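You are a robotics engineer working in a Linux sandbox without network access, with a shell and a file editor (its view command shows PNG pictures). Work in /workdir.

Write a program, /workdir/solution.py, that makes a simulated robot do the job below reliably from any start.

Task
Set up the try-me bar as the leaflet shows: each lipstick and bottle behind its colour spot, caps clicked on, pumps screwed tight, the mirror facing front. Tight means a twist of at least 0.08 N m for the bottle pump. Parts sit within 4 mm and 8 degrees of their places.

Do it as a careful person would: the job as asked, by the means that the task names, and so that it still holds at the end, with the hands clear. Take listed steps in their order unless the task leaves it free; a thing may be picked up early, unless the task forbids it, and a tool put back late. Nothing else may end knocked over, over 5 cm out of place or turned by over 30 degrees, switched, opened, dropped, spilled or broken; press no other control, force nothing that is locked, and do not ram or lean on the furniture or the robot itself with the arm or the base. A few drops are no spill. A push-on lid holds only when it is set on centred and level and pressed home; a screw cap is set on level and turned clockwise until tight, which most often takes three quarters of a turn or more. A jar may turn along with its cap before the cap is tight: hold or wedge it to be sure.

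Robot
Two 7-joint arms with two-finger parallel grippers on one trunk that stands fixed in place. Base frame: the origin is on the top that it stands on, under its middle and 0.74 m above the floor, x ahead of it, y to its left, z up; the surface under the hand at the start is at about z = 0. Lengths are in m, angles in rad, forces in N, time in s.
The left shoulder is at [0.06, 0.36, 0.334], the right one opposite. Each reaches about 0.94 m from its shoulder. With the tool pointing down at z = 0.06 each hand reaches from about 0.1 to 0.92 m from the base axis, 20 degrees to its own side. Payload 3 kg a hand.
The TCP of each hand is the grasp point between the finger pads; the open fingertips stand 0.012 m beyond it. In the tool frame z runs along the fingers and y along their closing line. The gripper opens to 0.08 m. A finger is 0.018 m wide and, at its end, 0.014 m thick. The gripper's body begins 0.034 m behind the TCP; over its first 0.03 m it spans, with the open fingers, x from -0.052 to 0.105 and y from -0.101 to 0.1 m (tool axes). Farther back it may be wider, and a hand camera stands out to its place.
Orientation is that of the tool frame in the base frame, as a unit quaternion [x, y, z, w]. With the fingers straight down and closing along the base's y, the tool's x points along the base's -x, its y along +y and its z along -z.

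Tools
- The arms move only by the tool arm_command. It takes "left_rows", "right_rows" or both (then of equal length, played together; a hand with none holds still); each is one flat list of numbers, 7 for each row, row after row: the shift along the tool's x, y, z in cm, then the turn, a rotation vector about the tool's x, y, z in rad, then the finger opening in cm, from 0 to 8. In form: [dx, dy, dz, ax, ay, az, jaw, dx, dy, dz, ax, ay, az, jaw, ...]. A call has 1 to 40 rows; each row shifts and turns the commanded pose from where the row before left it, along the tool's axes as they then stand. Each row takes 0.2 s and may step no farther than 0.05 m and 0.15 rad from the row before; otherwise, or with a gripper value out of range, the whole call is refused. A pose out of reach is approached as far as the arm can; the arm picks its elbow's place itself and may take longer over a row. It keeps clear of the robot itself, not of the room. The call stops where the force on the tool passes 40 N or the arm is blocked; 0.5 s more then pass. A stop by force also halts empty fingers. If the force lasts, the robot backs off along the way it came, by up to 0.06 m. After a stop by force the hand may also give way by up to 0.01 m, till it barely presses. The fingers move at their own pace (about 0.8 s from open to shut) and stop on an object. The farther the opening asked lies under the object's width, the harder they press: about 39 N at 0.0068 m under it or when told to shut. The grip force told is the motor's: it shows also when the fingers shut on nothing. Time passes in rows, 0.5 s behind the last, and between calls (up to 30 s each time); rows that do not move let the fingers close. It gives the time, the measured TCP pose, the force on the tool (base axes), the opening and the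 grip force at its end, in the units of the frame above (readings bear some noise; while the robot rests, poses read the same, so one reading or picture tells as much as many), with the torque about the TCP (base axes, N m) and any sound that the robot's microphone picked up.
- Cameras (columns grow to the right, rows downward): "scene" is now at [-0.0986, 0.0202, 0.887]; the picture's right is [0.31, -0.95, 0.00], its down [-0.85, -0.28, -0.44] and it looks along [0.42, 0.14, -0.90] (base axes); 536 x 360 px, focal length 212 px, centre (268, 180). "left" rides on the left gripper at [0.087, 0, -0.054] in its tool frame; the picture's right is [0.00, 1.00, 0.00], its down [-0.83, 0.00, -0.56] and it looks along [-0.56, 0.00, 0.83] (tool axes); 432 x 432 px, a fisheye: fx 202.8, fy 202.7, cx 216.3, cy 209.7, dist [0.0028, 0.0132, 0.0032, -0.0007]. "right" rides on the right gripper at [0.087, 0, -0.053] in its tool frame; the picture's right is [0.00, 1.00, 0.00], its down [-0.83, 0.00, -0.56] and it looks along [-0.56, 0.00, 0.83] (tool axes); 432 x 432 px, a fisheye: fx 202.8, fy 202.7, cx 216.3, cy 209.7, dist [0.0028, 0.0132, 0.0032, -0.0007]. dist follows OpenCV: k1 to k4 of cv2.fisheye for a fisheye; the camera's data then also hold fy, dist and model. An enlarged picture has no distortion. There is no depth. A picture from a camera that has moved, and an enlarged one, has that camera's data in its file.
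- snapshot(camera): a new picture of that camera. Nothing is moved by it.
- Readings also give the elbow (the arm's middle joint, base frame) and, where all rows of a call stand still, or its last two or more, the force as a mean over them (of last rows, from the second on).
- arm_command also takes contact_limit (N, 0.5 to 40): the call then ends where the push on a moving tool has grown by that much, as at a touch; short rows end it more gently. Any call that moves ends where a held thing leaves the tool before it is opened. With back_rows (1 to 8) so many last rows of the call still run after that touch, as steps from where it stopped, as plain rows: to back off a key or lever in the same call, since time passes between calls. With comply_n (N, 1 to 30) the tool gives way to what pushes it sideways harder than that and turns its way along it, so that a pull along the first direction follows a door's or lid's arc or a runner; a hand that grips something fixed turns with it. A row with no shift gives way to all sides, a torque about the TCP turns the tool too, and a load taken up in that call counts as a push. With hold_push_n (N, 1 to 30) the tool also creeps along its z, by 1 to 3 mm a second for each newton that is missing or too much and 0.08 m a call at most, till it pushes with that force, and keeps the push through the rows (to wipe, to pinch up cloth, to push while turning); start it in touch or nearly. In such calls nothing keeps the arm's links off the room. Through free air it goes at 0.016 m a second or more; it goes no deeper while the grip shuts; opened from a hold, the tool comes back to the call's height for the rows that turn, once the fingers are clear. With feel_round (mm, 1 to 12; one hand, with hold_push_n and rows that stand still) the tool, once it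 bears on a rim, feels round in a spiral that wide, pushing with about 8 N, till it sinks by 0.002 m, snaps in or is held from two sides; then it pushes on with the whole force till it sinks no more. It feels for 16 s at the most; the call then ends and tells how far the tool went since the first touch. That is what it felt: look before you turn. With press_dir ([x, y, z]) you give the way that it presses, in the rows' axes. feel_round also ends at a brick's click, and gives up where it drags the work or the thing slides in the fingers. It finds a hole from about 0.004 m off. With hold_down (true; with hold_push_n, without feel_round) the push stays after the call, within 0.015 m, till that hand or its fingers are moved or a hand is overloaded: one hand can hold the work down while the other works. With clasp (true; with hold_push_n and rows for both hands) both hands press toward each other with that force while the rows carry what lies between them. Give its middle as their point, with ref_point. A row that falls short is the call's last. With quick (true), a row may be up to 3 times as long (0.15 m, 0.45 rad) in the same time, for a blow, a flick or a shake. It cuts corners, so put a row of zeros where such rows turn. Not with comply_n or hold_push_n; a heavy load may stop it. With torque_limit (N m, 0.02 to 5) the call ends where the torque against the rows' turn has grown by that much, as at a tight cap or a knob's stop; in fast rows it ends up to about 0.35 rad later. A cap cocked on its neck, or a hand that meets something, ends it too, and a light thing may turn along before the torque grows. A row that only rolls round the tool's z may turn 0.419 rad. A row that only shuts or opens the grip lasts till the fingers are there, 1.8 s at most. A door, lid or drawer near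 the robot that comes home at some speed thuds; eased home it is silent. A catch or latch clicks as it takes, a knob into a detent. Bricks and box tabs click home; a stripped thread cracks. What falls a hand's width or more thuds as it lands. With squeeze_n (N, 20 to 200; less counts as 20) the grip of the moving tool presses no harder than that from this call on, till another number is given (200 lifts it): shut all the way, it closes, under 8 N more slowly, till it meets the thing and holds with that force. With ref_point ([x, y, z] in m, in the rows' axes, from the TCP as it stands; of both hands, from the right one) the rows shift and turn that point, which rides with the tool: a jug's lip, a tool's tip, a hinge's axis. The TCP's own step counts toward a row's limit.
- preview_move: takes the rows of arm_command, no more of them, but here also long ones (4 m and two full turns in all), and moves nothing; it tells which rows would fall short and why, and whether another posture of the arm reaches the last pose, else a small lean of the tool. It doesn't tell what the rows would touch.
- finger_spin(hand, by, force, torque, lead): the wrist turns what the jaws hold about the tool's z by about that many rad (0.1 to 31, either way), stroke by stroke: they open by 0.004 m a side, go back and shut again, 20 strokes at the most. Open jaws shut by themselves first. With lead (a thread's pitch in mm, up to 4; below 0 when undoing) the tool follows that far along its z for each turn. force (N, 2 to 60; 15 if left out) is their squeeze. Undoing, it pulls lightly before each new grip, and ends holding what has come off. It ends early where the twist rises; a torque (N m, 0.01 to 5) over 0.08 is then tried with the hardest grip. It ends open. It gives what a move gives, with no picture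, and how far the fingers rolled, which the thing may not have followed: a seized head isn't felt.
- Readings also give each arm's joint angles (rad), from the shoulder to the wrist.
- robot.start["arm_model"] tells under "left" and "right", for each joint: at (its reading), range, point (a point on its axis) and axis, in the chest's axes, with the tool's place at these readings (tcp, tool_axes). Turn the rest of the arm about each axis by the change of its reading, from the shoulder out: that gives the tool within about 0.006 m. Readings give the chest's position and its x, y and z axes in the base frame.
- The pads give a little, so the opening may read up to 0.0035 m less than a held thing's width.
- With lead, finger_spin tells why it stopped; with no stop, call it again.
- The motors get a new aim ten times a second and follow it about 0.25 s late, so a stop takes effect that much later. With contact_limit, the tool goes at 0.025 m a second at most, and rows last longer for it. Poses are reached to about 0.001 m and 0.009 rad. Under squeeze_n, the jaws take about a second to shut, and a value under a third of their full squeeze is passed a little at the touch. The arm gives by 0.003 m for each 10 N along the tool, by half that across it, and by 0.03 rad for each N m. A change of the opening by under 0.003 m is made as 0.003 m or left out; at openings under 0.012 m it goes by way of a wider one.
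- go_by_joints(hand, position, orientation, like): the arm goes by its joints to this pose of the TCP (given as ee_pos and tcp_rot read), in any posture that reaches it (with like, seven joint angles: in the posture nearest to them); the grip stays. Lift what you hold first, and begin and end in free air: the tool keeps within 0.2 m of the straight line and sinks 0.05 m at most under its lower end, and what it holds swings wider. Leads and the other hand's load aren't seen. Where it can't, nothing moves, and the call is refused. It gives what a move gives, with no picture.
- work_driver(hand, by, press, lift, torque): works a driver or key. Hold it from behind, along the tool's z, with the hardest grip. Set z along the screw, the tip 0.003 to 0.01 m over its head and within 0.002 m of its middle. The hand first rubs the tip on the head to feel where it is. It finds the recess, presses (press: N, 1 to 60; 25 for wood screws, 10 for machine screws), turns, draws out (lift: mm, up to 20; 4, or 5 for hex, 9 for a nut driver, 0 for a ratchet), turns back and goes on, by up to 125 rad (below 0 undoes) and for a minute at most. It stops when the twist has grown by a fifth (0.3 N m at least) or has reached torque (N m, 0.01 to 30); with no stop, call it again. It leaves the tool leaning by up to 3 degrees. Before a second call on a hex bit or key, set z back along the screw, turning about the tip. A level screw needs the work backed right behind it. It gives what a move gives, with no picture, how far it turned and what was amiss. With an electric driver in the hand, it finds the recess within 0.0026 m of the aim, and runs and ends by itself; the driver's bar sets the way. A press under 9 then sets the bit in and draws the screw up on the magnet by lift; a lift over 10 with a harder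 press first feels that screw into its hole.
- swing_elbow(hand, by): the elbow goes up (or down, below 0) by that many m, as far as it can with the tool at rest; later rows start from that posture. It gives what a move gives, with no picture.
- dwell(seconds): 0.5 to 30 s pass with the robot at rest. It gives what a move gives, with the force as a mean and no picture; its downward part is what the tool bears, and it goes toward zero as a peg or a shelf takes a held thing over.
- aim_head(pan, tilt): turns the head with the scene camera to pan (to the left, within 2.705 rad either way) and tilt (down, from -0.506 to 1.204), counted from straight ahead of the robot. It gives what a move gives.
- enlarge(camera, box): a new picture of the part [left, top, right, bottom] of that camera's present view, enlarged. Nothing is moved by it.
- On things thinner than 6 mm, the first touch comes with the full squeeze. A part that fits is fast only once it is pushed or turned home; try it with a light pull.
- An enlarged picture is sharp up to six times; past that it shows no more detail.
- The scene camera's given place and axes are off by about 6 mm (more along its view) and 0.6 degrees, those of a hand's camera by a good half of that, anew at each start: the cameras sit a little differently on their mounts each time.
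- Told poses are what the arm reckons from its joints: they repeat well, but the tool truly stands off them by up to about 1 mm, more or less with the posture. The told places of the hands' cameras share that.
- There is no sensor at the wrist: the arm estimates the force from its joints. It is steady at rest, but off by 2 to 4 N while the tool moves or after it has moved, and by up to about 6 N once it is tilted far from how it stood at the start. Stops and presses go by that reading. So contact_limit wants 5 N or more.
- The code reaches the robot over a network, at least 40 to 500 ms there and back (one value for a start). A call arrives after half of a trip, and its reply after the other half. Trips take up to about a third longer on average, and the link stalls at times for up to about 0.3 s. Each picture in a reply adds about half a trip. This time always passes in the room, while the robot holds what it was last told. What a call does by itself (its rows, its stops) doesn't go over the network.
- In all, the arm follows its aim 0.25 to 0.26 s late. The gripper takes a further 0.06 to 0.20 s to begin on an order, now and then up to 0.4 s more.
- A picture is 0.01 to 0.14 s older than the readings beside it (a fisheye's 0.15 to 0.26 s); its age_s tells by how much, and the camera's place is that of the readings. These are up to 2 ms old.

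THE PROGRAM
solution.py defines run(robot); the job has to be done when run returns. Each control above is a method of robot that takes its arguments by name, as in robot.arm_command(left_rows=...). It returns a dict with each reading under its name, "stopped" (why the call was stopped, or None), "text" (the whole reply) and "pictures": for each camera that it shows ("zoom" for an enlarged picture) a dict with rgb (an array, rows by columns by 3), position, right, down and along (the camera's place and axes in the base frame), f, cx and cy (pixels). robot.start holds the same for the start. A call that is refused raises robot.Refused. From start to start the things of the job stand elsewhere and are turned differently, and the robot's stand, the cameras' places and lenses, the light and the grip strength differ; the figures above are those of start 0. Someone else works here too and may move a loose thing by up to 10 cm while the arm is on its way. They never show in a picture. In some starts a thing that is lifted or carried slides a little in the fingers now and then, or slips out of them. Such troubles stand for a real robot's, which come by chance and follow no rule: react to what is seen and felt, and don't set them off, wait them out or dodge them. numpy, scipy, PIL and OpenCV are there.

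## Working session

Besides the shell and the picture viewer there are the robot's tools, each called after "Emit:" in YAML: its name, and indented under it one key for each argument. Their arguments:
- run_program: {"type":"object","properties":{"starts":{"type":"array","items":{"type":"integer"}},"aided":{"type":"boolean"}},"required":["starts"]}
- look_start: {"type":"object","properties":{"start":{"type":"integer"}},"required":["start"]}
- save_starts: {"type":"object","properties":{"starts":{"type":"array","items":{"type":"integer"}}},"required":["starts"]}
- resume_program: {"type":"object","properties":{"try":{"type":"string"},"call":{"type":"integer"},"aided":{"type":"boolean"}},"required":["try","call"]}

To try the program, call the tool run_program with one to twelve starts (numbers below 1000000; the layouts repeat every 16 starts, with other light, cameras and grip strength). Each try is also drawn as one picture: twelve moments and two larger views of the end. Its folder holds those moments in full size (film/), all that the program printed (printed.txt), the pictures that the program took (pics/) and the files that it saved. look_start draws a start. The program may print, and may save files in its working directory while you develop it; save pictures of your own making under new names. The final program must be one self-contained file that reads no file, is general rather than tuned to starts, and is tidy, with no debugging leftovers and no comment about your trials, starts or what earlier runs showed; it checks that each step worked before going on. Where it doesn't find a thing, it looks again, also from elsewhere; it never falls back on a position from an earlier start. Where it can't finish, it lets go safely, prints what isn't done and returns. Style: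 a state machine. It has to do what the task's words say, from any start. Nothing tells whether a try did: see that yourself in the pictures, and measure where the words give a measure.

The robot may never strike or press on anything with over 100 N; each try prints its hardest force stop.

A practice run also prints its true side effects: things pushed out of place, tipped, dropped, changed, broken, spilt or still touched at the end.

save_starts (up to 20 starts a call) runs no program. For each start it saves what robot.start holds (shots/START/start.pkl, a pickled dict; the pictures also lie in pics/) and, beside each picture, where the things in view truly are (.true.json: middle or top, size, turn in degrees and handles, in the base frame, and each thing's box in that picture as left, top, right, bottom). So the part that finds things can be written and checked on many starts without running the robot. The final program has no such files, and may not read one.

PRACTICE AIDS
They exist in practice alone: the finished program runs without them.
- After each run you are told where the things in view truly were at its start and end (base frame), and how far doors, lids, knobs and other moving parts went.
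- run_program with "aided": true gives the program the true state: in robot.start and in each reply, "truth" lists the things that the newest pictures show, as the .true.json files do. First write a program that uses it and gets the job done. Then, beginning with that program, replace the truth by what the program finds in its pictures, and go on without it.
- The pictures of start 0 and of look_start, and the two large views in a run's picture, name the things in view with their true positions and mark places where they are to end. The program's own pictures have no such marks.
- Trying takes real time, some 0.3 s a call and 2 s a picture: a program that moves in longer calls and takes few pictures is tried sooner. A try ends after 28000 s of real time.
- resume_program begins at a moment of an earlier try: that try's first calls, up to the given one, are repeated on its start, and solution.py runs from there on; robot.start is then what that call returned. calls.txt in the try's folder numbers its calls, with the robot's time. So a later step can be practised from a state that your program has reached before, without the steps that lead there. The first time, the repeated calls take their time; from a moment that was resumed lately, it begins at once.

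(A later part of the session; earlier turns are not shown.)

```bash
cd /workdir; cat src/p6*.py
```

```text
# ---------------------------------------------------------------- planning

TILTS = np.array([0, 12, -12, 24, 36, 48]) * DEG
SIDE_TILTS = np.outer((1, -1), (34, 42, 50, 58, 74, 90, 106, 122, 138)).ravel() * DEG
DRAG_TILTS = np.array([0, 15, -15, 30, -30, 45, -45]) * DEG
ACROSS = upright(yaw=np.pi / 2)
JAW_SLACK, NEARLY_SHUT = 10 * MM, 1 * MM
SHORTEST_DRAG, SHORT_DRAG, LONGEST_DRAG = 8 * MM, 40 * MM, 240 * MM
STROKE = 1.0
STOP_COST, OUT_OF_REACH = 6, 60
WORK_AREA = Block(396, 900, -100, 100, x=375, y=50)


@dataclass(eq=False)
class Place:
    """Where a thing belongs. seat is its pose in the bar's frame. Counted from there, it enters at the
    height entry, has to be well centred at the height rim, and rests at the height loose till it is
    fastened to the thing in the place on."""
    kind: Kind
    seat: np.ndarray
    entry: float
    rim: float
    loose: float = 0.0
    on: "Place" = None
    thing: Thing = None
    done: bool = False
    setbacks: int = 0

    @property
    def name(self):
        return f"{self.kind.name} of the {self.on.name}" if self.on else self.kind.name


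ASIDE = Place(None, None, 10 * MM, 16 * MM)
IN_REST = Place(REST, None, 18 * MM, 18 * MM)
IN_HOLDER = Place(HOLDER, None, 49 * MM, 49 * MM)
BERTHS = {MIRROR: IN_REST, PUMP: IN_HOLDER}
DRAGGED = Place(None, None, 0, 0)


def leaflet_steps(views, bar):
    """The places of the bar, step by step in the leaflet's order."""
    def pocket(kind, x, y, floor):
        depth = (BAR_TOP - floor) * MM
        return Place(kind, upright(x * MM, y * MM, floor * MM), depth, depth)

    bottles = [pocket(kind, x, 40, 10)
               for kind, x in zip(spot_order(views, bar, BOTTLES, SPOT_PLACES[4:]), BOTTLE_COLUMNS)]
    lipsticks = [pocket(kind, x, -28, 16)
                 for kind, x in zip(spot_order(views, bar, LIPSTICKS, SPOT_PLACES[:4]), LIPSTICK_COLUMNS)]
    pumps = [Place(PUMP, raised(bottle.seat, 62 * MM), 59 * MM, 11.3 * MM, 6 * MM, bottle) for bottle in bottles]
    caps = [Place(CAP, raised(lipstick.seat, 36 * MM), 35 * MM, 15 * MM, on=lipstick) for lipstick in lipsticks]
    return [bottles, pumps, [pocket(POT, 112, 40, 12)], [pocket(MIRROR, 36, 52, 10)], lipsticks, caps]


class Relief:
    """How high the given points stand over each place of the table, with wider and wider margins."""

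    CELL, LOW, SIZE = 2 * MM, np.array([-0.1, -0.8]), np.array([500, 800])
    ASIDE = np.array([2, 4, 6, 10, 16, 24]) * MM
    ABOVE = np.array([1, 2, 3, 6, 12, 20]) * MM
    COSTS = np.array([np.inf, 12, 6, 3, 2, 1])

    def __init__(self, points):
        layers = [np.zeros(self.SIZE, np.float32)]
        np.maximum.at(layers[0], self.cells(points), np.float32(points[:, 2]))
        for more in np.diff(self.ASIDE, prepend=0):
            layers.append(cv2.dilate(layers[-1], disc(round(more / self.CELL))))
        self.layers = np.dstack(layers[1:])

    def cells(self, points):
        return tuple(np.int32((points[:, :2] - self.LOW) / self.CELL).clip(0, self.SIZE - 1).T)

    def sunk(self, points):
        """For each margin aside, how far the points reach under the relief."""
        return (self.layers[self.cells(points)] - points[:, 2:]).max(0, initial=-1)

    def rise(self, points):
        """How far the points have to rise to be well clear."""
        return max(self.sunk(points)[-1], 45 * MM - points[:, 2].min()) + self.ABOVE[-1]

    def crowding(self, T, opening):
        """A cost for the hand in the pose T that grows as it nears things; infinite where it would touch."""
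        skin = hand_shape(round(opening / MM)).skin(8 * MM)
        points, tips = apply(T, skin), skin[:, 2] > 0
        near = (self.sunk(points[tips]) > -MM) | (self.sunk(points[~tips]) > -self.ABOVE)
        return self.COSTS[near].sum()

    def free_spots(self):
        """Places within easy reach that have much free table round them, well apart from each other."""
        places = TABLE_TOP[WORK_AREA.distance(TABLE_TOP) < -20 * MM]
        room = self.CELL * ndimage.distance_transform_edt(self.layers[..., 0] == 0)[self.cells(places)]
        while room.max() > 40 * MM:
            yield places[room.argmax()]
            room *= norm(places - places[room.argmax()]) > 0.13

    def blinds(self, T, point):
        """Whether something hides the point from the camera of a hand in the pose T."""
        return self.sunk(np.linspace((T @ CAMERA_MOUNT)[:3, 3], point, 30)[:-9])[0] > 0


def strain(arm, T):
    """A cost for the pose T, or for each of many, that grows towards the arm's limits; infinite beyond them."""
    distance, bearing, twist = arm.posture(T)
    lean, cant = np.arccos(-T[..., 2, 2].clip(-1, 1)), np.abs(T[..., 2, 1])
    outward = np.arcsin((T[..., 0, 2] * np.cos(bearing) + T[..., 1, 2] * np.sin(bearing)).clip(-1, 1))
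    nearest = np.maximum(WRIST_NEAREST - WRIST_ASIDE * (1 - np.cos(outward)), 0.11 + 0.55 * outward)
    spare = np.min([distance - nearest, (WRIST_FARTHEST - distance) / 5, (WRIST_TWIST - np.abs(twist)) / 10], 0)
    across = (-arm.sign * bearing - 1 + 1.2 * (lean - 0.5).clip(0)).clip(0)
    cost = 1.5 * np.exp(-spare / 0.025) + (6 + 30 * (lean - 0.5).clip(0)) * across + 10 * np.maximum(lean - 0.85, cant)
    for D, doubt in arm.doubts:
        cost += doubt * np.exp(-(((T - D)[..., :3, :] / (0.6, 0.6, 0.6, 25 * MM)) ** 2).sum((-2, -1)))
    beyond = (spare < 0) | (arm.wall_room(T) < 0) | (lean > 62 * DEG) | (cant > 0.45) | (cost > 0.7 * OUT_OF_REACH)
    return np.where(beyond, np.inf, cost)


def side_holds(kind):
    """The ways to hold a thing from the side: the tool's point and tilt, and a cost. The fingertips reach
    well past its axis, or only so far that they stay clear of what it lies on."""
    for (rank, height), tilt in itertools.product(enumerate(kind.waists), SIDE_TILTS):
        tips = 12 * MM * abs(np.sin(tilt)) + 9 * MM * abs(np.cos(tilt))
        deep, shallow = (min(kind.width / 2 - clear * MM, tips) for clear in (1.5, 3))
        for past in {deep, 8 * MM if kind is MIRROR else shallow}:
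            point = ACROSS @ upright(np.sign(tilt) * (tips - past), z=height * MM)
            yield point, tilt, 16 + 2 * rank + 0.5 * abs(past / MM - 8)
        if kind is MIRROR:
            yield upright(np.sign(tilt) * 22 * MM, z=height * MM), tilt, 14 + 2 * rank


@functools.lru_cache
def holds(kind, fallen=False):
    """The ways to hold a thing of this kind: the tool's pose in the thing's frame, each with a cost."""
    ways = [(upright(z=height * MM), tilt, rank + 1.5 * rank ** 2 + 8 * abs(tilt))
            for rank, height in enumerate(kind.grips) for tilt in TILTS]
    ways += [(ACROSS @ point, tilt, cost + 8) for point, tilt, cost in ways if kind is MIRROR]
    ways += side_holds(kind) if fallen else []
    hand, found = hand_shape(round(WIDE_OPEN / MM)), []
    for (point, tilt, cost), side in itertools.product(ways, (0, np.pi) if kind is MIRROR else (0,)):
        hold = upright(yaw=side) @ point @ DOWN @ pose(turn=(0, tilt, 0))
        if hand.distance(apply(inverse(hold), kind.shape.skin(2 * MM))).min() > 1.5 * MM:
            found.append((hold, cost + (tilt < 0)))
    return found


def span(kind, hold):
    """The width of the thing between the fingers."""
    if kind is PUMP and hold[2, 3] < -10 * MM:
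        return 2 * DIP_TUBE.half[0]
    return 2 * kind.shape.high[0] if kind is MIRROR and abs(hold[0, 1]) > 0.5 else kind.width


@functools.lru_cache
def spins(kind):
    """The turns about its own axis that make no difference to a thing of this kind."""
    step = 2 * np.pi if kind is MIRROR else kind.shape.period or 15 * DEG
    return np.array([upright(yaw=yaw) for yaw in np.arange(0, 2 * np.pi - DEG, step)])


@dataclass
class Plan:
    """How a thing gets to the pose goal of a place; hold is the tool's pose in the thing's frame.
    With no goal, the thing is fastened where it is."""
    cost: float
    arm: Arm
    thing: Thing
    hold: np.ndarray
    place: Place
    goal: np.ndarray = None
    tries: int = 0

    @property
    def width(self):
        return span(self.thing.kind, self.hold)

    @property
    def opening(self):
        return NEARLY_SHUT if self.place is DRAGGED else min(self.width + JAW_SLACK, WIDE_OPEN)


def lying_poses(thing, spot):
    """The poses in which a thing may be laid down on this spot, with the same side up; other ones at each move."""
    shape, roll = thing.kind.shape, np.arctan2(*thing.pose[2, :2])
    lying = pose(turn=(thing.kind.lying, 0, 0)) @ upright(yaw=roll - wrapped(roll, np.pi / 2)) @ pose(-shape.middle)
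    lying = raised(lying, -shape.around(lying, 0)[:, 2].min())
    return [upright(*spot, (yaw + 11 * thing.moves) * DEG) @ lying for yaw in range(0, 360, 30)]


def rolled(thing, shift):
    """The part of the shift that a lying thing goes by rolling; fingertips on top of it go that much farther."""
    across = unit(np.cross((0, 0, 1), thing.pose[:3, 2]))
    return (thing.kind.shape.period == 0) * (shift @ across) * across


def touches(thing):
    """The ways to set the shut fingertips on top of a lying thing: the tool's pose, the corners of what bears on
    the thing (from their middle), and a cost."""
    body, hand = thing.kind.shape.solids[0], hand_shape(round(NEARLY_SHUT / MM)).skin(4 * MM)
    own, fingers = Relief(apply(thing.pose, thing.kind.shape.skin(1.5 * MM))), hand[hand[:, 2] > -30 * MM]
    for along, yaw, tilt in itertools.product((0, -0.5, 0.5), np.arange(0, 360, 15) * DEG, DRAG_TILTS):
        turn, edge = upright(yaw=yaw) @ DOWN @ pose(turn=(0, tilt, 0)), np.sign(tilt)
        middle = apply(thing.pose, body.middle + (0, 0, along * body.half[2]))
        T, sole = pose(middle) @ turn @ pose(FINGERTIPS * (edge, 0, -1)), FINGERTIPS * (edge == 0, 1, 0)
        yield (raised(T, own.sunk(apply(T, fingers))[0]), apply(turn, corners_of(-sole, sole)),
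               10 * abs(tilt) + 6 * abs(along))


class Planner:
    """Plans what the arms can do with a thing, among the others that the relief shows."""

    def __init__(self, arms, relief, thing):
        self.arms, self.relief, self.thing = arms, relief, thing
        self.spins, self.holds, self.costs = spins(thing.kind), holds(thing.kind, thing.fallen), {}
        self.from_above = [abs(hold[2, 2]) < 0.3 for hold, _ in self.holds]

    def hand_costs(self, poses, opening):
        """The cost of having the hand in each of the poses, for each arm."""
        costs = np.array([strain(arm, poses) for arm in self.arms])
        for k in np.flatnonzero(costs.min(0) < np.inf):
            crowding = self.relief.crowding(poses[k], opening)
            blind = crowding < np.inf and self.relief.blinds(poses[k], poses[k, :3, 3] - (0, 0, 24 * MM))
            costs[:, k] += crowding + 3 * blind
        for arm, k in np.argwhere((costs < np.inf) & (poses[:, 2, 2] > -0.99)):
            if self.relief.sunk(self.arms[arm].underside(poses[k]))[-1] > -5 * MM:
                costs[arm, k] = np.inf
        return costs

    def grasp_costs(self, T):
        """The cost of having the open hand round the thing in the pose T, for each arm, hold and spin."""
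        if T.tobytes() not in self.costs:
            self.costs[T.tobytes()] = np.stack(
                [awkward / 2 + self.hand_costs(T @ self.spins @ hold, span(self.thing.kind, hold) + JAW_SLACK)
                 for hold, awkward in self.holds], 1)
        return self.costs[T.tobytes()]

    def carries(self, *stages):
        """The plans to bring the thing on by way of one stop, a place and a pose, of each stage. Each plan is for
        the first move and bears the cost of all. At the last stop the camera is best kept in front."""
        taking, onward = self.grasp_costs(self.thing.pose), None
        if taking.min() == np.inf or not all(stages):
            return []
        for stage in stages[::-1]:
            giving = np.array([self.grasp_costs(raised(T, place.loose)) for place, T in stage])
            if onward is None:
                giving += [2 * (1 + (self.spins @ hold)[:, 1, 0]) for hold, _ in self.holds]
            else:
                giving += STOP_COST + (giving + onward).min((1, 2, 3), keepdims=True)
            onward = giving.min((0, 3), keepdims=True)
        costs, plans = taking.min(-1) + giving.min(-1), []
        for stop, arm, way in np.argwhere(costs < np.inf):
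            (place, goal), (hold, _) = stages[0][stop], self.holds[way]
            taken, given = self.spins[[taking[arm, way].argmin(), giving[stop, arm, way].argmin()]]
            plans.append(Plan(costs[stop, arm, way], self.arms[arm], self.thing, taken @ hold, place,
                              goal @ given @ inverse(taken)))
        return plans

    def beds(self, *more):
        """The stops at which the thing can be laid down: on the free spots of the table, and on these."""
        skin = self.thing.kind.shape.skin(6 * MM)
        return [(ASIDE, T) for spot in (*self.relief.free_spots(), *more) for T in lying_poses(self.thing, spot)
                if self.relief.sunk(apply(T, skin))[-2] < 2 * MM]

    def clear_runs(self, way):
        """The distances that the lying thing can go this way and then be taken from above, each after its cost."""
        shape, T, relief = self.thing.kind.shape, self.thing.pose, self.relief
        skin, under = apply(T, shape.skin(4 * MM)) + (0, 0, MM), apply(T, [shape.solids[0].middle])
        under[0, 2] = skin[:, 2].min() - 5 * MM
        skin = skin[relief.layers[relief.cells(skin)][:, 2] < skin[:, 2]]
        for distance in np.arange(SHORTEST_DRAG, LONGEST_DRAG, SHORTEST_DRAG):
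            if not len(skin) or relief.sunk(skin + distance * way)[0] > 0 or relief.sunk(under + distance * way)[0] < 0:
                break
            if WORK_AREA.distance(under + distance * way) <= max(WORK_AREA.distance(under), 0):
                grasp = self.grasp_costs(pose(distance * way) @ T)[:, self.from_above].min()
                yield grasp + distance / SHORTEST_DRAG, distance

    def drags(self):
        """The plans to bring a lying thing that the fingers cannot get round to free ground, or nearer to it.
        A pump only rolls; it does not slide."""
        thing, T = self.thing, self.thing.pose
        if np.sin(lean_of(T)) < 0.5 or self.grasp_costs(T)[:, self.from_above].min() < np.inf:
            return
        starts = [start for start in touches(thing) if self.hand_costs(start[0][None], NEARLY_SHUT).min() < np.inf]
        for angle in range(-90, 270, 180 if thing.kind is PUMP else 15) if starts else ():
            way = apply(upright(yaw=angle * DEG), unit(T[:3, 2] * (1, 1, 0)))
            roll, (cost, distance) = rolled(thing, way), min(self.clear_runs(way), default=(np.inf, 0))
            for touch, sole, awkward in starts if cost < np.inf else ():
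                longest = min(distance, 0.7 * np.ptp(sole @ roll) / (roll @ roll) if norm(roll) > 0.01 else np.inf)
                for part in {longest, min(longest, SHORT_DRAG)} if longest >= SHORTEST_DRAG else ():
                    ends = pose(-part * roll / 2) @ touch, pose(part * (way + roll / 2)) @ touch
                    costs = self.hand_costs(np.linspace(*ends, int(gap(*ends) / (12 * MM)) + 2), NEARLY_SHUT).max(1)
                    costs += cost + awkward + STOP_COST * distance / part
                    yield from (Plan(total, arm, thing, inverse(T) @ ends[0], DRAGGED, pose(part * way) @ T)
                                for arm, total in zip(self.arms, costs) if total < np.inf)

    def fastenings(self, place):
        """The plans to grip the thing, which sits loose in this place, with room for the strokes."""
        (hold, _), thing = self.holds[0], self.thing
        sweep = np.array([upright(yaw=-share * STROKE) @ hold for share in np.linspace(-0.2, 1.6, 7)])
        for spin in self.spins:
            costs = self.hand_costs(thing.pose @ spin @ sweep, place.kind.width + JAW_SLACK).mean(1)
            yield from (Plan(cost, arm, thing, spin @ hold, place)
                        for arm, cost in zip(self.arms, costs) if cost < np.inf)
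```

```bash
cd /workdir; sed -n 1,330p src/p7*.py
```

```text
# ---------------------------------------------------------------- the job

BAR_VANTAGES = ((0.04, 0.08, 0.27, 30), (0.02, -0.06, 0.21, 0), (0, 0.07, 0.2, -90),
                (0.02, -0.1, 0.29, -90), (-0.02, 0, 0.23, -150))
VANTAGES = (((0.21, 0.08), (0.3, 0.08, -80)), ((0.52, 0.17), (0.42, 0.14, 0)), ((0.38, 0.42), (0.42, 0.3, 70)),
            ((0.38, 0.42), (0.55, 0.29, 105)), ((0.36, 0.22), (0.42, 0.34, -100)), ((0.38, 0.42), (0.48, 0.6, -91)))
NUDGES = np.array([(0, 0), (1.2, 0), (-1.2, 0), (0.5, 1.1), (-0.5, -1.1), (0.7, -1.1), (-0.7, 1.1),
                   (2.2, 0.5), (-2.2, -0.5), (2.2, -0.7), (-2.2, 0.7)]) * MM
OVER_GRIP, HOVER = 45 * MM, 4 * MM
NEWLY_SEATED, STILL_SEATED = 0.52, 0.41
EASY = 16
MOVES_PER_THING, MISSES_PER_THING, SETBACKS_PER_PLACE, SETBACKS_IN_ALL = 10, 6, 9, 30

State = enum.Enum("State", "CALIBRATE SURVEY EXAMINE CHOOSE PREPARE APPROACH TOUCH DRAG REACH GRIP CARRY SET_DOWN "
                           "SEAT CLICK SCREW RELEASE INSPECT RECOVER VERIFY FINISH END")


def patch(x, y, half):
    return corners_of((x - half, y - half, 0), (x + half, y + half, 0.06))


def vantage(arm, T):
    """A pose within easy reach in which the hand points down from about the upright pose T."""
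    return arm.within_reach(upright(np.clip(T[0, 3], 0.22, 0.55), *T[1:3, 3], yaw_of(T)) @ DOWN)


def overlook(T):
    return raised(T, 0.28 - T[2, 3])


class Job:
    """The state machine: each state is the method of its name, which returns the next state.

    views are those of the last survey; in_hand is the pose of the carried thing in the tool's frame.
    """

    def __init__(self, robot):
        self.rig, self.table = Rig(robot), Table()
        self.steps, self.views = [], []
        self.plan = self.in_hand = None
        self.surveys = self.setbacks = 0

    def run(self):
        state = State.CALIBRATE
        while state is not State.END:
            try:
                state = getattr(self, state.name.lower())()
            except (Setback, self.rig.robot.Refused) as setback:
                print(f"{state.name.lower()}: {setback}")
                self.setbacks += 1
                state = State.END if state is State.FINISH else State.RECOVER
        undone = [place.name for place in self.places if not place.done] if self.steps else ["everything"]
        print("Not done: " + ", ".join(undone) if undone else "The try-me bar is set up.")

    # ---- states

    def calibrate(self):
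        """Finds the bar, mends the three cameras on its spots and reads the spots' colours."""
        self.find_backdrop()
        bar = self.table.bar.pose = self.seek_bar()
        views = []
        for arm in self.rig.arms:
            views += self.bar_views(arm, BAR_VANTAGES)
            bar = calibrate(arm.camera, views[-len(BAR_VANTAGES):], bar, 0.05)
        self.make_way()
        views.append(self.rig.look(BAR.shape.around(bar, 20 * MM)))
        self.table.bar.pose = calibrate(self.rig.camera, views[-1:], bar, 1e-5)
        self.steps = leaflet_steps(views, bar)
        return State.SURVEY

    def survey(self):
        """Looks over the whole table, each time from other sides, for what has moved or is lost."""
        views = self.views = list(self.hand_views())
        self.find_backdrop()
        views.append(self.rig.look(*(corners_of((x, y, 0), (x + 0.22, y + 0.4, 0.04))
                                     for x in (0.09, 0.29, 0.49) for y in (-0.53, -0.15, 0.23))))
        self.table.review_bar(views)
        self.table.review(views, self.loose_things(), ALIKE_PERHAPS)
        self.review_places(views, [place for place in self.places if place.thing])
        self.table.search(views)
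        self.review_places(views, [place for place in self.places if not place.thing])
        self.table.map_clutter(views)
        return State.EXAMINE

    def examine(self):
        """Looks from close by wherever the survey hints at a thing that is still lost, as it may lie there."""
        lost = [thing for thing in self.table.things if thing.pose is None and thing.kind.badge]
        for thing in (thing for thing in lost if thing.misses < MISSES_PER_THING):
            if not any(self.look_round(thing, lead) for lead in self.table.leads(self.views, thing)):
                thing.misses += 1
        self.table.map_clutter(self.views)
        for thing in lost:
            if thing.pose is None and thing.misses < MISSES_PER_THING / 2:
                raise Setback(f"the {thing.kind.name} is not in sight")
        return State.CHOOSE

    def choose(self):
        """Plans the next move of the first step that is still open."""
        self.plan = None
        for step in self.steps:
            places = [place for place in step if not place.done and place.setbacks < SETBACKS_PER_PLACE
                      and (place.on is None or place.on.done)]
            if places:
                plans = next(filter(None, self.options(places)), None)
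                if plans:
                    self.plan = min(plans, key=lambda plan: plan.cost)
                    return State.PREPARE
                for place in places:
                    place.setbacks += 3
                self.table.doubt(self.wanted(places))
                raise Setback(f"the {places[0].kind.name} is not in sight, or not in reach")
        return State.VERIFY

    def prepare(self):
        """Brings the arm into play and makes sure that it can go all the way."""
        plan, arm = self.plan, self.plan.arm
        ends = [T @ plan.hold for T in (plan.thing.pose, plan.goal) if T is not None]
        self.make_way(arm)
        arm.swing(np.mean([arm.posture(T)[1] for T in ends]))
        there = [*self.way(arm, arm.aim, overlook(ends[0]), None, 0.2), *steps_between(overlook(ends[0]), ends[0], 0.1)]
        onward = self.way(arm, ends[0], ends[-1], (plan.thing.kind.shape, inverse(plan.hold)), 0.2)
        if arm.reaches(there + onward):
            return State.APPROACH
        arm.doubts.append((ends[-1] if arm.reaches(there) else ends[0], OUT_OF_REACH))
        return State.CHOOSE

    def approach(self):
        """Goes over the thing and makes sure that it and its neighbours are still there."""
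        arm, thing, hold = self.plan.arm, self.plan.thing, self.plan.hold
        arm.jaw = self.plan.opening
        self.travel(arm, overlook(thing.pose @ hold))
        near = [other for other in self.loose_things() if gap(other.pose, thing.pose) < 0.2 and not other.fallen]
        self.table.review([arm.look(patch(*thing.pose[:2, 3], 0.11))], near, ALIKE_STILL)
        for other in near:
            if other.pose is None:
                raise Setback(f"the {other.kind.name} is no longer where it was")
        return State.TOUCH if self.plan.place is DRAGGED else State.REACH

    def touch(self):
        """Sets the fingertips lightly on a lying thing."""
        if abs(self.plan.arm.sink_to(self.centre()[2, 3], 8 * MM)) > 6 * MM:
            raise Setback(f"the fingertips did not meet the {self.plan.thing.kind.name}")
        return State.DRAG

    def drag(self):
        """Draws a lying thing along under the fingertips, towards free ground."""
        arm, thing = self.plan.arm, self.plan.thing
        shift = (self.plan.goal - thing.pose)[:3, 3]
        goal = pose(shift + rolled(thing, shift)) @ arm.aim
        poses = [arm.aim] * 3 + steps_between(arm.aim, goal, max(2.5 * MM, gap(arm.aim, goal) / 35))
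        arm.play(poses, hold_push_n=7, press_dir=(-goal[2, :3]).tolist())
        arm.move(raised(arm.aim, 60 * MM))
        return State.INSPECT

    def reach(self):
        """Centres the fingers over the thing and lowers them beside it."""
        arm, thing, goal = self.plan.arm, self.plan.thing, self.centre()
        if arm.sink_to(goal[2, 3] + 2 * MM * thing.fallen) > 2.5 * MM:
            raise Setback(f"the hand met something beside the {thing.kind.name}")
        arm.settle(goal)
        return State.SCREW if self.plan.goal is None and thing.kind is PUMP else State.GRIP

    def grip(self):
        """Shuts the fingers on the thing and sees how it sits between them."""
        arm, thing, shape = self.plan.arm, self.plan.thing, self.plan.thing.kind.shape
        self.rig.heard = ""
        arm.grip(0, thing.kind.squeeze)
        if abs(arm.opening - self.plan.width) > 4 * MM:
            raise Setback(f"the fingers did not close on the {thing.kind.name}")
        if self.plan.goal is None:
            return State.CLICK
        self.in_hand = inverse(self.plan.hold)
        T = arm.tool @ self.in_hand
        T = raised(T, thing.pose[2, 3] - T[2, 3])
        view = arm.look(shape.around(T, 12 * MM)).behind(self.table.screens(thing))
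        T = search_edges([view], shape, [T], spread_over(3.2 * MM, 0.8 * MM), 0.4 * MM)
        thing.pose = fit_edges([view], shape, T, (1, 1, 0, 0, 0, 0))
        self.in_hand = inverse(arm.tool) @ thing.pose
        thing.lose()
        return State.CARRY

    def carry(self):
        """Brings the thing over its place."""
        plan = self.plan
        self.travel(plan.arm, raised(plan.goal, plan.place.entry + 20 * MM) @ inverse(self.in_hand))
        return State.SET_DOWN if plan.place is ASIDE else State.SEAT

    def set_down(self):
        """Lowers the thing till the table bears it."""
        if self.plan.arm.sink_to((self.plan.goal @ inverse(self.in_hand))[2, 3], 6 * MM) > ASIDE.rim:
            raise Setback(f"the {self.plan.thing.kind.name} meets something above the table")
        return State.RELEASE

    def seat(self):
        """Lines the thing up with its place by sight, then tries round about till it goes all the way down."""
        arm, place = self.plan.arm, self.plan.place
        in_hand = self.measure_load()
        goal = self.measure_goal() @ inverse(in_hand)
        arm.move(raised(goal, place.entry + HOVER))
        if arm.sink_to(goal[2, 3] + place.rim + HOVER) < HOVER:
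            for nudge in NUDGES * (1.8 if self.plan.tries % 2 and not place.on else 1):
                shift = apply(upright(yaw=yaw_of(goal)), (*nudge, place.rim + HOVER))
                arm.settle(pose(shift) @ goal, in_hand[:3, 3])
                if arm.sink_to(goal[2, 3] + place.loose, 5 * MM) < 0.6 * (place.rim - place.loose):
                    return State.CLICK if place.kind is CAP else State.RELEASE
        raise Setback(f"the {self.plan.thing.kind.name} does not go down into its place")

    def click(self):
        """Presses the cap till it snaps home; one that stays silent a second time was home already."""
        for force in (14, 19, 25):
            if "snap" not in self.rig.heard:
                self.plan.arm.feel_down(12 * MM, force)
        if "snap" in self.rig.heard or self.plan.goal is None:
            self.join(self.plan.thing, self.plan.place)
        return State.RELEASE

    def screw(self):
        """Turns the pump, stroke by stroke, till it is tight."""
        arm, start = self.plan.arm, self.plan.arm.aim
        for _ in range(24):
            reply = self.rig.act("finger_spin", hand=arm.side, by=STROKE, force=20, torque=0.13, lead=3)
            arm.aim = arm.tool
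            if reply["stopped"]:
                break
            arm.move(raised(start, arm.tool[2, 3] - start[2, 3]))
        if "torque asked for" not in str(reply["stopped"]):
            raise Setback("the pump did not get tight")
        self.plan.place.done = True
        return State.RELEASE

    def release(self):
        """Opens the fingers as wide as there is room, so that the thing clings to neither, and lifts them off it."""
        arm, relief = self.plan.arm, self.relief(self.plan.thing)
        openings = (self.plan.opening + more * MM for more in (14, 10, 6, 0))
        arm.grip(min(openings, key=lambda opening: max(relief.crowding(arm.aim, opening), 6)))
        arm.move(drawn_up(arm.aim, 60 * MM))
        return State.INSPECT

    def inspect(self):
        """Makes sure that the thing has stayed where it was put."""
        arm, thing, place, self.in_hand = self.plan.arm, self.plan.thing, self.plan.place, None
        if place in self.places:
            place.thing = thing
            self.review_places([arm.look(thing.kind.shape.around(self.seat_of(place), 15 * MM))], [place])
            if place.thing is None or (self.plan.goal is None and not place.done):
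                raise Setback(f"the {thing.kind.name} is off its place")
            return State.CHOOSE
        thing.pose = self.plan.goal
        thing.moves += 1
        if place is ASIDE and not thing.fallen:
            self.look_closely(arm, thing)
        elif not self.look_round(thing, apply(thing.pose, thing.kind.shape.middle)):
            raise Setback(f"the {thing.kind.name} is not where it was put")
        for own in self.places:
            if own.kind is thing.kind:
                own.setbacks = min(own.setbacks, SETBACKS_PER_PLACE // 2)
        return State.SURVEY if self.plan.tries else State.CHOOSE

    def recover(self):
        """With the thing still in the hand, tries once more, then puts it back; else lets go and takes stock."""
        plan, self.plan = self.plan, None
        in_hand, self.in_hand = self.in_hand, None
        if plan:
            arm = plan.arm
            plan.tries += 1
            plan.place.setbacks += 1
            if in_hand is not None:
                arm.grip(0, plan.thing.kind.squeeze)
            if in_hand is not None and arm.holding:
                arm.doubts.append((plan.goal @ plan.hold, 8))
                if plan.tries == 2:
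                    plan.goal = plan.thing.trace
                    plan.place = BERTHS.get(plan.thing.kind, ASIDE) if abs(plan.goal[2, 2]) > 0.97 else ASIDE
                if plan.tries < 5:
                    self.plan, self.in_hand = plan, in_hand
                    return State.CARRY
                arm.sink_to(0)
            elif plan.thing.pose is not None:
                arm.doubts.append((plan.thing.pose @ plan.hold, 8))
            plan.thing.fumbles += 1
            plan.thing.lose()
            if arm.jaw == 0:
                arm.grip(arm.opening + JAW_SLACK)
            arm.move(raised(arm.aim, max(0.2 - arm.aim[2, 3], 0)))
            arm.grip(WIDE_OPEN)
        if self.setbacks > SETBACKS_IN_ALL:
            return State.FINISH
        return State.SURVEY if self.steps else State.CALIBRATE

    def verify(self):
        """Makes sure that all that was done still holds."""
        done = [place for place in self.places if place.done]
        views = self.bar_views(min(self.rig.arms, key=lambda arm: arm.sign * arm.aim[1, 3]), BAR_VANTAGES[::3], 0.1)
        self.make_way()
        views.append(self.rig.look(BAR.shape.around(raised(self.table.bar.pose, 50 * MM), 55 * MM)))
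        self.table.review_bar(views)
        self.review_places(views, done)
        for place in done:
            if not place.done:
                place.setbacks += 3
                raise Setback(f"the {place.name} is no longer in its place")
        return State.FINISH

    def finish(self):
        """Takes both hands away."""
        self.make_way()
        return State.END

    # ---- what is known

    @property
    def places(self):
        return [place for step in self.steps for place in step]

    def seat_of(self, place):
        return self.table.bar.pose @ place.seat

    def loose_things(self):
        placed = [place.thing for place in self.places]
        return [thing for thing in self.table.things[2:] if thing.pose is not None and thing not in placed]

    def wanted(self, places):
        return [thing for thing in self.loose_things() if any(place.kind is thing.kind for place in places)]

    def join(self, cap, place):
        """Counts the cap, which is home in this place, as a part of its lipstick from now on."""
        self.table.things.remove(cap)
        self.steps[-1].remove(place)
```

```bash
cd /workdir; sed -n 330,600p src/p7*.py
```

```text
        self.steps[-1].remove(place)
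        place.on.kind = place.on.thing.kind = CAPPED[place.on.kind]
        self.plan, self.in_hand = replace(self.plan, thing=place.on.thing, place=place.on), None

    def review_places(self, views, places):
        """Notes in which of the places the views show their things; what bears another thing is there, too."""
        for place in places[::-1]:
            thing = place.thing or next(iter(self.table.lost(place.kind)), None)
            if thing and (place.on is None or place.on.thing):
                shares = {height: self.table.share_seen(views, thing, raised(self.seat_of(place), height))
                          for height in {0, place.loose}}
                height = 0 if shares[0] + (0.2 if place.done else -0.2) > shares[place.loose] else place.loose
                there = max(shares.values()) > (STILL_SEATED if place.thing else NEWLY_SEATED)
                there |= any(top.on is place and top.thing for top in self.places)
                thing.lose()
                place.thing, thing.pose = (thing, raised(self.seat_of(place), height)) if there else (None, None)
                place.done = there and not height and (place.done or not place.on)

    def relief(self, *but, coming=(), fixtures=True):
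        shapes = [*self.table.screens(*but), *coming]
        if fixtures:
            shapes += [STAND, (WALL, self.rig.wall), (OTHER_DISPLAYS, self.rig.wall)]
            shapes += [arm.column for arm in self.rig.arms]
        return Relief(np.concatenate([self.table.clutter, *(apply(T, shape.skin(3 * MM)) for shape, T in shapes)]))

    # ---- planning

    def options(self, places):
        """Lists of plans that bring these places on, the most pressing first."""
        wanted = [thing for thing in self.wanted(places) if not thing.fallen]
        fallen = [thing for thing in self.wanted(self.places) if thing.fallen and thing.moves < MOVES_PER_THING]
        for thing in fallen:
            yield from self.righting_plans(thing, places)
        for thing in fallen:
            yield list(self.planner(thing).drags())
        for thing in fallen:
            yield self.clearing_plans(thing, places)
        yield [plan for place in places if place.thing for plan in self.planner(place.thing).fastenings(place)]
        for thing, cost in self.hemmed_in():
            yield [plan for plan in self.aside_plans(thing) + self.clearing_plans(thing) if plan.cost < cost]
        plans = [plan for thing in wanted for plan in self.planner(thing).carries(self.seats(thing, places))]
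        yield [plan for plan in plans if plan.cost < EASY]
        yield plans + [plan for thing in wanted for plan in self.aside_plans(thing) + self.clearing_plans(thing)]

    def planner(self, thing, gone=(), coming=()):
        return Planner(self.rig.arms, self.relief(thing, *gone, coming=coming), thing)

    def placing_cost(self, thing, **changes):
        plans = self.planner(thing, **changes).carries(self.seats(thing, self.places))
        return min((plan.cost for plan in plans), default=np.inf)

    def seats(self, thing, places):
        """Those of the places that wait for the thing and have no other thing lying over them, with their poses."""
        def covered(place):
            skin = apply(raised(self.seat_of(place), place.entry), place.kind.shape.skin(6 * MM))
            return any(other.kind.shape.distance(apply(inverse(other.pose), skin)).min() < 0
                       for other in self.loose_things() if other.fallen and other is not thing)

        return [(place, self.seat_of(place)) for place in places
                if place.kind is thing.kind and not place.thing and not covered(place)]

    def stands(self, thing):
        """Where the thing can be stood for a while: on a free spot of the table, or the mirror in its rest."""
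        if thing.kind is PUMP or thing.moves >= MOVES_PER_THING:
            return []
        if thing.kind is MIRROR:
            return [(IN_REST, rest.pose @ upright(z=MIRROR.stance[2, 3], yaw=yaw))
                    for rest in self.table.known(REST) for yaw in (0, np.pi)]
        bar = self.table.bar.pose
        spots = [spot for spot in self.relief(thing).free_spots()
                 if thing.fallen or BAR.shape.distance(apply(inverse(bar), spot)) > 0.1]
        return [(ASIDE, upright(*spot, yaw_of(bar) + yaw))
                for spot in spots for yaw in {0, thing.kind.shape.period / 2}]

    def aside_plans(self, thing):
        return self.planner(thing).carries(self.stands(thing), self.seats(thing, self.places))

    def righting_plans(self, thing, places):
        """Lists of plans for a fallen thing: it is stood up for a new grip or put straight in place, at once
        or after it has been laid down another way round, on the table or, if it is the mirror, on its rest."""
        planner, stands = self.planner(thing), self.stands(thing)
        rests = self.table.known(REST) if thing.kind is MIRROR else []
        beds = planner.beds(*((*rest.pose[:2, 3], REST.shape.high[2]) for rest in rests))
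        for stops in range(3):
            yield planner.carries(*[beds] * stops, stands, self.seats(thing, self.places))
            yield planner.carries(*[beds] * stops, self.seats(thing, places))

    def clearing_plans(self, thing, places=()):
        """The plans to put what stands in the way of this thing aside, or in one of the places."""
        def away(T):
            return thing.kind.shape.distance(apply(inverse(thing.pose), T[:3, 3]))

        near = [other for other in self.wanted(self.places) if other is not thing and away(other.pose) < 0.13]
        plans = []
        for other in near if thing.fallen or self.placing_cost(thing, gone=near) < np.inf else ():
            then = min(self.placing_cost(thing, gone=[other]), 55 + 300 * away(other.pose))
            aside = [plan for plan in self.aside_plans(other) if away(plan.goal) > 0.13]
            plans += [replace(plan, cost=plan.cost + then - EASY / 2)
                      for plan in aside + self.planner(other).carries(self.seats(other, places))]
        return plans

    def hemmed_in(self):
        """The loose things that will be hard to place once the steps before theirs are done, each with that cost."""
        gone, coming = [], []
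        for step in self.steps:
            gone += self.wanted(step)
            for thing in self.wanted(step):
                if any(gap(T, thing.pose) < 0.13 for _, T in coming):
                    cost = self.placing_cost(thing, gone=gone, coming=coming)
                    if cost > 2 * EASY:
                        yield thing, cost
            coming += [(place.kind.shape, self.seat_of(place)) for place in step if not place.thing]

    # ---- moving

    def make_way(self, arm=None):
        """Parks each arm but this one."""
        for other in sorted(self.rig.arms, key=lambda other: other.sign * other.aim[1, 3]):
            if other is not arm:
                other.park()

    def way(self, arm, start, goal, load, stride):
        """The poses that take a hand over everything on its way, lost things too, and higher after a setback.
        load is a shape and its pose in the hand."""
        traces = [(thing.kind.shape, thing.trace) for thing in self.table.things
                  if thing.pose is None and thing.trace is not None and not (self.plan and thing is self.plan.thing)]
        relief = self.relief(coming=traces, fixtures=False)
        parts = [(hand_shape(opening), np.eye(4)) for opening in (0, 80)] + ([load] if load else [])
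        skin = np.concatenate([apply(T, shape.skin(8 * MM)) for shape, T in parts])
        across = arm.route(*(raised(T, -T[2, 3]) for T in (start, goal)), 0, 0.025)
        level = max(relief.rise(np.concatenate([apply(T, skin), arm.underside(T)])) for T in across)
        return arm.route(start, goal, level + 40 * MM * bool(self.plan and self.plan.tries), stride)

    def travel(self, arm, goal):
        load = None if self.in_hand is None else (self.plan.thing.kind.shape, self.in_hand)
        arm.follow(self.way(arm, arm.aim, goal, load, 0.035))

    # ---- looking

    def face(self, arm, goal):
        """Brings the arm into play, turned about towards the goal."""
        self.make_way(arm)
        if abs(arm.posture(goal)[1] - arm.posture(arm.aim)[1]) > 0.9:
            arm.swing(arm.posture(goal)[1])

    def look_from(self, arm, goal, points):
        self.face(arm, goal)
        self.travel(arm, goal)
        return arm.look(points)

    def bar_views(self, arm, vantages, height=0.0):
        """Views of the bar, and of the room over it up to this height."""
        bar = self.table.bar.pose
        room = np.concatenate([BAR.shape.around(raised(bar, z), 15 * MM) for z in (0, height)])
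        poses = [upright(bar[0, 3] + x, bar[1, 3] + y * arm.sign, z, yaw * DEG * arm.sign) for x, y, z, yaw in vantages]
        return [self.look_from(arm, vantage(arm, T), room) for T in poses]

    def hand_views(self):
        """Views of all the table from the hands, from other sides each time."""
        swing = upright(yaw=0.6 * np.sin(2 * self.surveys))
        self.surveys += 1
        for arm, ((u, v), (x, y, yaw)) in itertools.product(self.rig.arms, VANTAGES):
            T = upright(u, v * arm.sign) @ swing @ upright(x - u, (y - v) * arm.sign, 0.31, yaw * DEG * arm.sign)
            if strain(arm, arm.within_reach(T @ DOWN)) < np.inf:
                yield self.look_from(arm, vantage(arm, T), patch(u, v * arm.sign, 0.15))

    def views_round(self, point, half):
        """Close views of the patch round a point, from about four sides."""
        def usable(arm):
            return [T for T in map(arm.within_reach, ring)
                    if strain(arm, T) < 6 and not relief.crowding(T, WIDE_OPEN) and not relief.blinds(T, point)]

        relief = self.relief()
        ring = [upright(*point[:2], 0.21, yaw * DEG) @ upright(-0.05) @ DOWN for yaw in range(0, 360, 20)]
        arm = max(self.rig.arms, key=lambda arm: sum(1 / (2 + strain(arm, T)) for T in usable(arm)))
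        poses = sorted(usable(arm), key=lambda T: arm.posture(T)[2])
        for T in poses[::max((len(poses) - 1) // 3, 2)]:
            self.face(arm, T)
            if arm.reaches(self.way(arm, arm.aim, T, None, 0.1)):
                yield self.look_from(arm, T, patch(*point[:2], half))

    def look_round(self, thing, lead):
        """Looks from all sides for the thing near the lead. Returns whether it is there."""
        thing.lose()
        views = list(self.views_round(lead, 0.09 if thing.kind is MIRROR else 0.07))
        alike, T = self.table.identify(views, thing, lead) if views else (0, None)
        thing.pose, thing.false_leads = (T, ()) if alike > ALIKE_FALLEN else (None, (*thing.false_leads, lead))
        return thing.pose is not None

    def find_backdrop(self):
        self.make_way()
        view = self.rig.look(corners_of((0.42, -0.3, 0), (0.75, 0.4, 0.27)))
        self.table.leaflet.pose = find_leaflet(view)
        self.rig.wall = find_wall(view, self.table.leaflet.pose)

    def seek_bar(self):
        for view in itertools.chain([self.rig.look(corners_of((0.15, -0.3, 0), (0.6, 0.35, 0)))], self.hand_views()):
            bar = find_bar(view)
            if bar is not None:
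                return bar
        raise Setback("the bar is not in sight")

    def look_closely(self, arm, thing):
        view = arm.look(thing.kind.shape.around(thing.pose, 12 * MM)).behind(self.table.screens(thing))
        T = fit_resting([view], thing.kind.shape, thing.pose, 9 * MM, (0, -6 * DEG, 6 * DEG))
        thing.pose = T if outline_share([view], thing.kind.shape, T) > 0.35 else None
        if thing.pose is None:
            raise Setback(f"the {thing.kind.name} is not where it should be")

    def centre(self):
        """Brings the fingers right over the thing by sight. Returns the tool's pose for the hold."""
        arm, thing, hold = self.plan.arm, self.plan.thing, self.plan.hold
        for _ in range(3):
            before = thing.pose
            arm.move(drawn_up(before @ hold, OVER_GRIP))
            self.look_closely(arm, thing)
            if gap(before, thing.pose) < 2 * MM and norm(turn_of(inverse(before) @ thing.pose)) < 4 * DEG:
                break
        arm.settle(drawn_up(thing.pose @ hold, OVER_GRIP))
        return thing.pose @ hold

    def measure_load(self):
        """The pose that the carried thing now has in the tool's frame."""
        arm, shape = self.plan.arm, self.plan.thing.kind.shape
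        T = arm.tool @ self.in_hand
        view = arm.look(np.concatenate([shape.around(raised(T, z), 8 * MM) for z in (0, -12 * MM)]))
        edge_on = self.plan.width == MIRROR.width and abs(self.plan.hold[0, 3]) < MM
        return inverse(arm.tool) @ (fit_held_edge_on(view, T) if edge_on else fit_held(view, shape, T))

    def measure_goal(self):
        """The plan's goal as the working hand's camera sees it: by the thing to go on or in, or by the bar."""
        arm, place, goal = self.plan.arm, self.plan.place, self.plan.goal
        if place in BERTHS.values():
            mark = next((berth for berth in self.table.known(place.kind) if gap(berth.pose, goal) < 40 * MM), None)
        else:
            mark = place.on.thing if place.on else self.table.bar
        if mark is None:
            return goal
        if mark is self.table.bar:
            points = apply(mark.pose, (place.seat[0, 3], -20 * MM, BAR_TOP * MM)) + spread_over(0.08, 0.08)
        else:
            points = mark.kind.shape.around(mark.pose, 10 * MM)
        load = self.plan.thing.kind.shape, arm.tool @ self.in_hand
        view = arm.look(points).behind([*self.table.screens(mark), load])
        if mark.kind is place.kind and len(view.outline(mark.kind.shape, mark.pose)[0]) < 40:
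            return goal
        T = fit_resting([view], mark.kind.shape, mark.pose, 5 * MM)
        if outline_share([view], mark.kind.shape, T) < 0.45:
            raise Setback(f"the {mark.kind.name} is not where it was")
        return T @ inverse(mark.pose) @ goal


def run(robot):
    Job(robot).run()
```

```bash
cd /workdir; cat dev/park.py; cat dev/build.sh; cat dev/why.py; sed -n 1665,1680p runs/038_start87/calls.txt | cut -c1-220; cat dev/dbg.py | head -80
```

```text
def _run(j):
    a=j.rig.arms
    for arm in a: print(arm.side,np.round(arm.tool[:3,3]/MM),arm.reading('joint angles'))
    _p=Arm.play
    def play(s,poses,**k):
        r=_p(s,poses,**k); print('play',len(poses),np.round(s.tool[:3,3]/MM),s.reading('joint angles'),_extra(r)); return r
    Arm.play=play
    j.make_way()
    for arm in a: print(arm.side,np.round(arm.tool[:3,3]/MM),arm.reading('joint angles'))
Job.run=_run
#!/bin/sh
cd /workdir && cat src/p*.py "$@" dev/dbg.py > solution.py && python3 -c "import solution"; rm -rf __pycache__
from ld import *
kinds={k.name:k for k in [*KINDS,*CAPPED.values()]}
def job_at(run,i):
    L=load(run); k=[n for n,e in enumerate(L) if e['tag']=='survey'][0]; j,vs,L=survey_views(run,k); j.table.map_clutter(vs)
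    j.table.things=[Thing(kinds[k],T) for k,T in zip(L[i]['kinds'],L[i]['things'])]; j.table.bar,j.table.leaflet=j.table.things[:2]
    for p in j.places:
        for t in j.table.things:
            if t.pose is not None and t.kind is p.kind and norm((t.pose-j.seat_of(p))[:3,3])<.008: p.thing=t; p.done=True
    return j
if __name__=='__main__':
  for run,i in eval(sys.argv[1]):
    j=job_at(run,i)
    for th in [t for t in j.wanted(j.places) if t.fallen]:
        print(run,th.kind.name,np.round(th.pose[:3,3]/MM),np.round(th.pose[:3,:3],2).T.tolist()); pl=j.planner(th); rel=pl.relief
        for hold,c in pl.holds:
            o=[]
            for s in pl.spins:
                T=th.pose@s@hold; st=[float(strain(a,T)) for a in j.rig.arms]
                if T[2,2]<-.45 and abs(T[2,1])<.15:
                    skin=hand_shape(round((th.kind.width+JAW_SLACK)/MM)).skin(8*MM); P=apply(T,skin); d=rel.layers[rel.cells(P)][:,0]-P[:,2]; k=d.argmax()
                    o.append(f"strain {np.round(st,1)} crowd {rel.crowding(T,th.kind.width+JAW_SLACK)} worst {d[k]/MM:.1f} at {np.int32(P[k]/MM)} hand {np.int32(skin[k]/MM)} under {[round(rel.sunk(a.underside(T))[-1]/MM) for a in j.rig.arms]}")
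            if o and abs(hold[2,3]/MM-th.kind.waists[0])<1: print('  ',np.int32(hold[:3,3]/MM),round(np.arctan2(hold[2,0],-hold[2,2])/DEG),o[0])
1665 3252.3 s preview_move
1666 3256.6 s arm_command
1667 3256.7 s enlarge
1668 3259.7 s arm_command
1669 3259.8 s enlarge
1670 3261.7 s arm_command
1671 3263.2 s arm_command
1672 3267.6 s arm_command

# ---- development logging
import pickle as _pk, time as _time, traceback as _tb, sys as _sys
LOG=[]; JOB=[None]; DET=[]; TRUTH=globals().get('TRUTH',('measure_load','inspect','grip')); SEEN={}
def det(*a): DET.append(' '.join(str(x) for x in a))
_print=print
def print(*a): det('PRINT',*a); _print(*a)
def _six(T): return f"{np.round(T[:3,3]/MM,1)}{np.round(turn_of(T)/DEG,1)}"
_act=Rig.act
def _extra(r): return [l for l in r['text'].split('\n') if not l.startswith(('t:','left','right','chest','head','stopped','truth','stops so'))]
def _act2(self,control,**a):
    if control=='go_by_joints' and abs(self.readings[a['hand']+'_joint angles'][2])>.8: det('    joints',np.round(self.readings[a['hand']+'_joint angles'],1))
    r=_act(self,control,**a); self._n=getattr(self,'_n',0)+1
    h=a.get('hand') or ('left' if 'left_rows' in a else 'right')
    o={k[:7]:(round(v,2) if isinstance(v,float) else v) for k,v in a.items() if 'rows' not in k and k not in('hand','position','like','orientation')}
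    if o or r['stopped'] or _extra(r):
        det(f"    t={r['t']} {h[0]} {o} p={np.round(np.array(r[h+'_ee_pos'])*1000,1)} F={r[h+'_force']} o={r[h+'_opening']*1000:.1f}/{r[h+'_gripper_force']}",'TOUCH' if 'as much as' in (r['stopped'] or '') else r['stopped'] or '',_extra(r) or '')
    return r
Rig.act=_act2
_vi=View.__init__
def _vi2(self,p,m,w): _vi(self,p,m,w); self._pic=p
View.__init__=_vi2
def _wrap_look(cls):
    f=cls.look
    def look(self,*a):
        v=f(self,*a); rig=getattr(self,'rig',self); job=JOB[0]
        names=[fr.name for fr in _tb.extract_stack() if hasattr(Job,fr.name) and fr.name!='run']
        e=dict(tag='/'.join(names),hand=self.camera.name,pic=dict(v._pic,rgb=cv2.imencode('.png',np.uint8(np.round(v._pic['rgb'])))[1]),mend=self.camera.mend,white=self.camera.white,t=rig.readings['t'],
               readings={k:x for k,x in rig.readings.items() if k.startswith(('left','right'))},things=[t.pose for t in job.table.things],kinds=[t.kind.name for t in job.table.things],
               in_hand=None if job.in_hand is None else job.in_hand.copy())
        if cls is Arm: e.update(tool=self.tool,opening=self.opening)
        if job.plan: e.update(thing=job.table.things.index(job.plan.thing),kind=job.plan.thing.kind.name,hold=job.plan.hold,goal=job.plan.goal)
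        if 'truth' in rig.robot.start and names[-1] in TRUTH:
            e['truth']=rig.robot.snapshot(camera=self.camera.name)['truth']
            for t in e['truth']:
                c=np.array(t['centre']); old=SEEN.setdefault(t['name'],[np.array(u['centre']) for u in rig.robot.start['truth'] if u['name']==t['name']])
                if t['foot_top_z'][0]<.009 and all(norm(c-o)>.004 for o in old):
                    if len(old)>=(4 if 'cap' in t['name'] else 2 if t['name']=='bottle pump' else 1): det('  MOVED',t['name'],c,'tilt',t['tilt'],'from',old if len(old)<3 else '','seen at',e['tag'],len(LOG))
                    old.append(c)
            k=job.plan.thing.kind.name.split()[-1]
            ts=[t for t in e['truth'] if t['name'].endswith(k)]
            if ts:
                t=e['true']=min(ts,key=lambda t:norm(np.array(t['centre'])-self.tool[:3,3]))
                nom=self.tool@inverse(job.plan.hold)
                if names[-1]=='measure_load': det('      true-nominal (cam,y,up)',np.round((np.array(t['centre'])-apply(nom,job.plan.thing.kind.shape.middle))@upright(yaw=yaw_of(self.tool))[:3,:3]/MM,1),'tilt',t['tilt'],'nominal tilt',round(lean_of(nom)/DEG,1))
        v._id=len(LOG); LOG.append(e); return v
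    cls.look=look
_wrap_look(Arm); _wrap_look(Rig)
LAST={}
def _keep(name):
    f=globals()[name]
    def g(*a,**k): LAST[name]=r=f(*a,**k); return r
    globals()[name]=g
_keep('likeness'); _keep('outline_share')
def _after(cls,name,say,before=lambda *a:None):
    f=getattr(cls,name)
    def g(self,*a,**k):
        b=before(self,*a); r=None
        try: r=f(self,*a,**k); return r
        finally:
            try:
                s=say(self,r,b,*a)
                if s: det(s)
            except Exception as x: det('dbg',name,repr(x))
    setattr(cls,name,g)
def _plan(j,r,b):
    p=j.plan
    if p: return f"== t={j.rig.readings['t']} {p.thing.kind.name}->{p.place.name if p.place.seat is not None else 'drag' if p.place is DRAGGED else 'rest' if p.place is IN_REST else 'bed' if lean_of(p.goal)>1 else 'aside'} {p.arm.side} cost {p.cost:.1f} h{p.hold[2,3]/MM:.0f} tilt{np.arcsin(p.hold[2,0])/DEG:.0f} w{p.width/MM:.0f} at {np.round(p.thing.pose[:2,3]/MM)} cpu {_time.process_time()-b:.1f}"+(f" FALLEN {lean_of(p.thing.pose)/DEG:.0f} lean {lean_of(p.thing.pose@p.hold@DOWN)/DEG:.0f}/{lean_of(p.goal@p.hold@DOWN)/DEG:.0f} to {np.round(p.goal[:3,3]/MM)}" if p.goal is not None and p.thing.fallen else '')
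_after(Job,'choose',_plan,lambda j:_time.process_time())
_after(Job,'survey',lambda j,r,b:f"survey t={j.rig.readings['t']} wall {j.rig.wall[0,3]:.3f} "+' '.join(t.kind.name[:3]+(str(np.int32(t.pose[:2,3]/MM)) if t.pose is not None else ' LOST') for t in j.table.things))
_after(Table,'identify',lambda t,r,b,v,th,lead:f"  round#{len(LOG)-len(v)}+{len(v)} {th.kind.name} lead {np.int32(lead/MM)} like {r[0]:.2f} "+('' if r[1] is None else f"at {np.round(apply(r[1],th.kind.shape.middle)/MM,1)} lean {lean_of(r[1])/DEG:.0f} axis {np.round(r[1][:3,2],2)} cpu {_time.process_time()-b:.0f}"),lambda *a:_time.process_time())
_after(Job,'look_closely',lambda j,r,b,arm,t,*a:f"  close#{len(LOG)-1} {LOG[-1]['tag'].split('/')[0]} share {LAST['outline_share']:.2f} "+(_six(inverse(arm.tool)@t.pose@inverse(b)@arm.tool) if t.pose is not None else 'LOST'),lambda j,arm,t,*a:t.pose)
_after(Job,'measure_load',lambda j,r,b,*a:f"  load#{len(LOG)-1} "+_six(r@inverse(j.in_hand)))
_after(Job,'grip',lambda j,r,b,*a:j.in_hand is not None and f"  grip#{len(LOG)-1} "+_six(j.in_hand@j.plan.hold))
_after(Job,'measure_goal',lambda j,r,b,*a:j.plan.place is not ASIDE and f"  bar#{len(LOG)-1} share {LAST['outline_share']:.2f} "+(_six(inverse(j.plan.goal@j.plan.hold)@r@j.plan.hold) if r is not None else ''))
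_after(Table,'share_seen',lambda t,r,b,v,th,T:f"  seen#{len(LOG)-1} {th.kind.name} {r:.2f}")
_after(Arm,'sink_to',lambda a,r,b,*g:len(g)>1 and f"  short {r/MM:.1f}")
_after(Arm,'reaches',lambda a,r,b,*g:None if r else f"  UNREACHABLE {a.side} {np.round(a.posture(g[0][-1]),2)} rows {len(g[0])}")
def run(robot):
    pm=robot.preview_move
```

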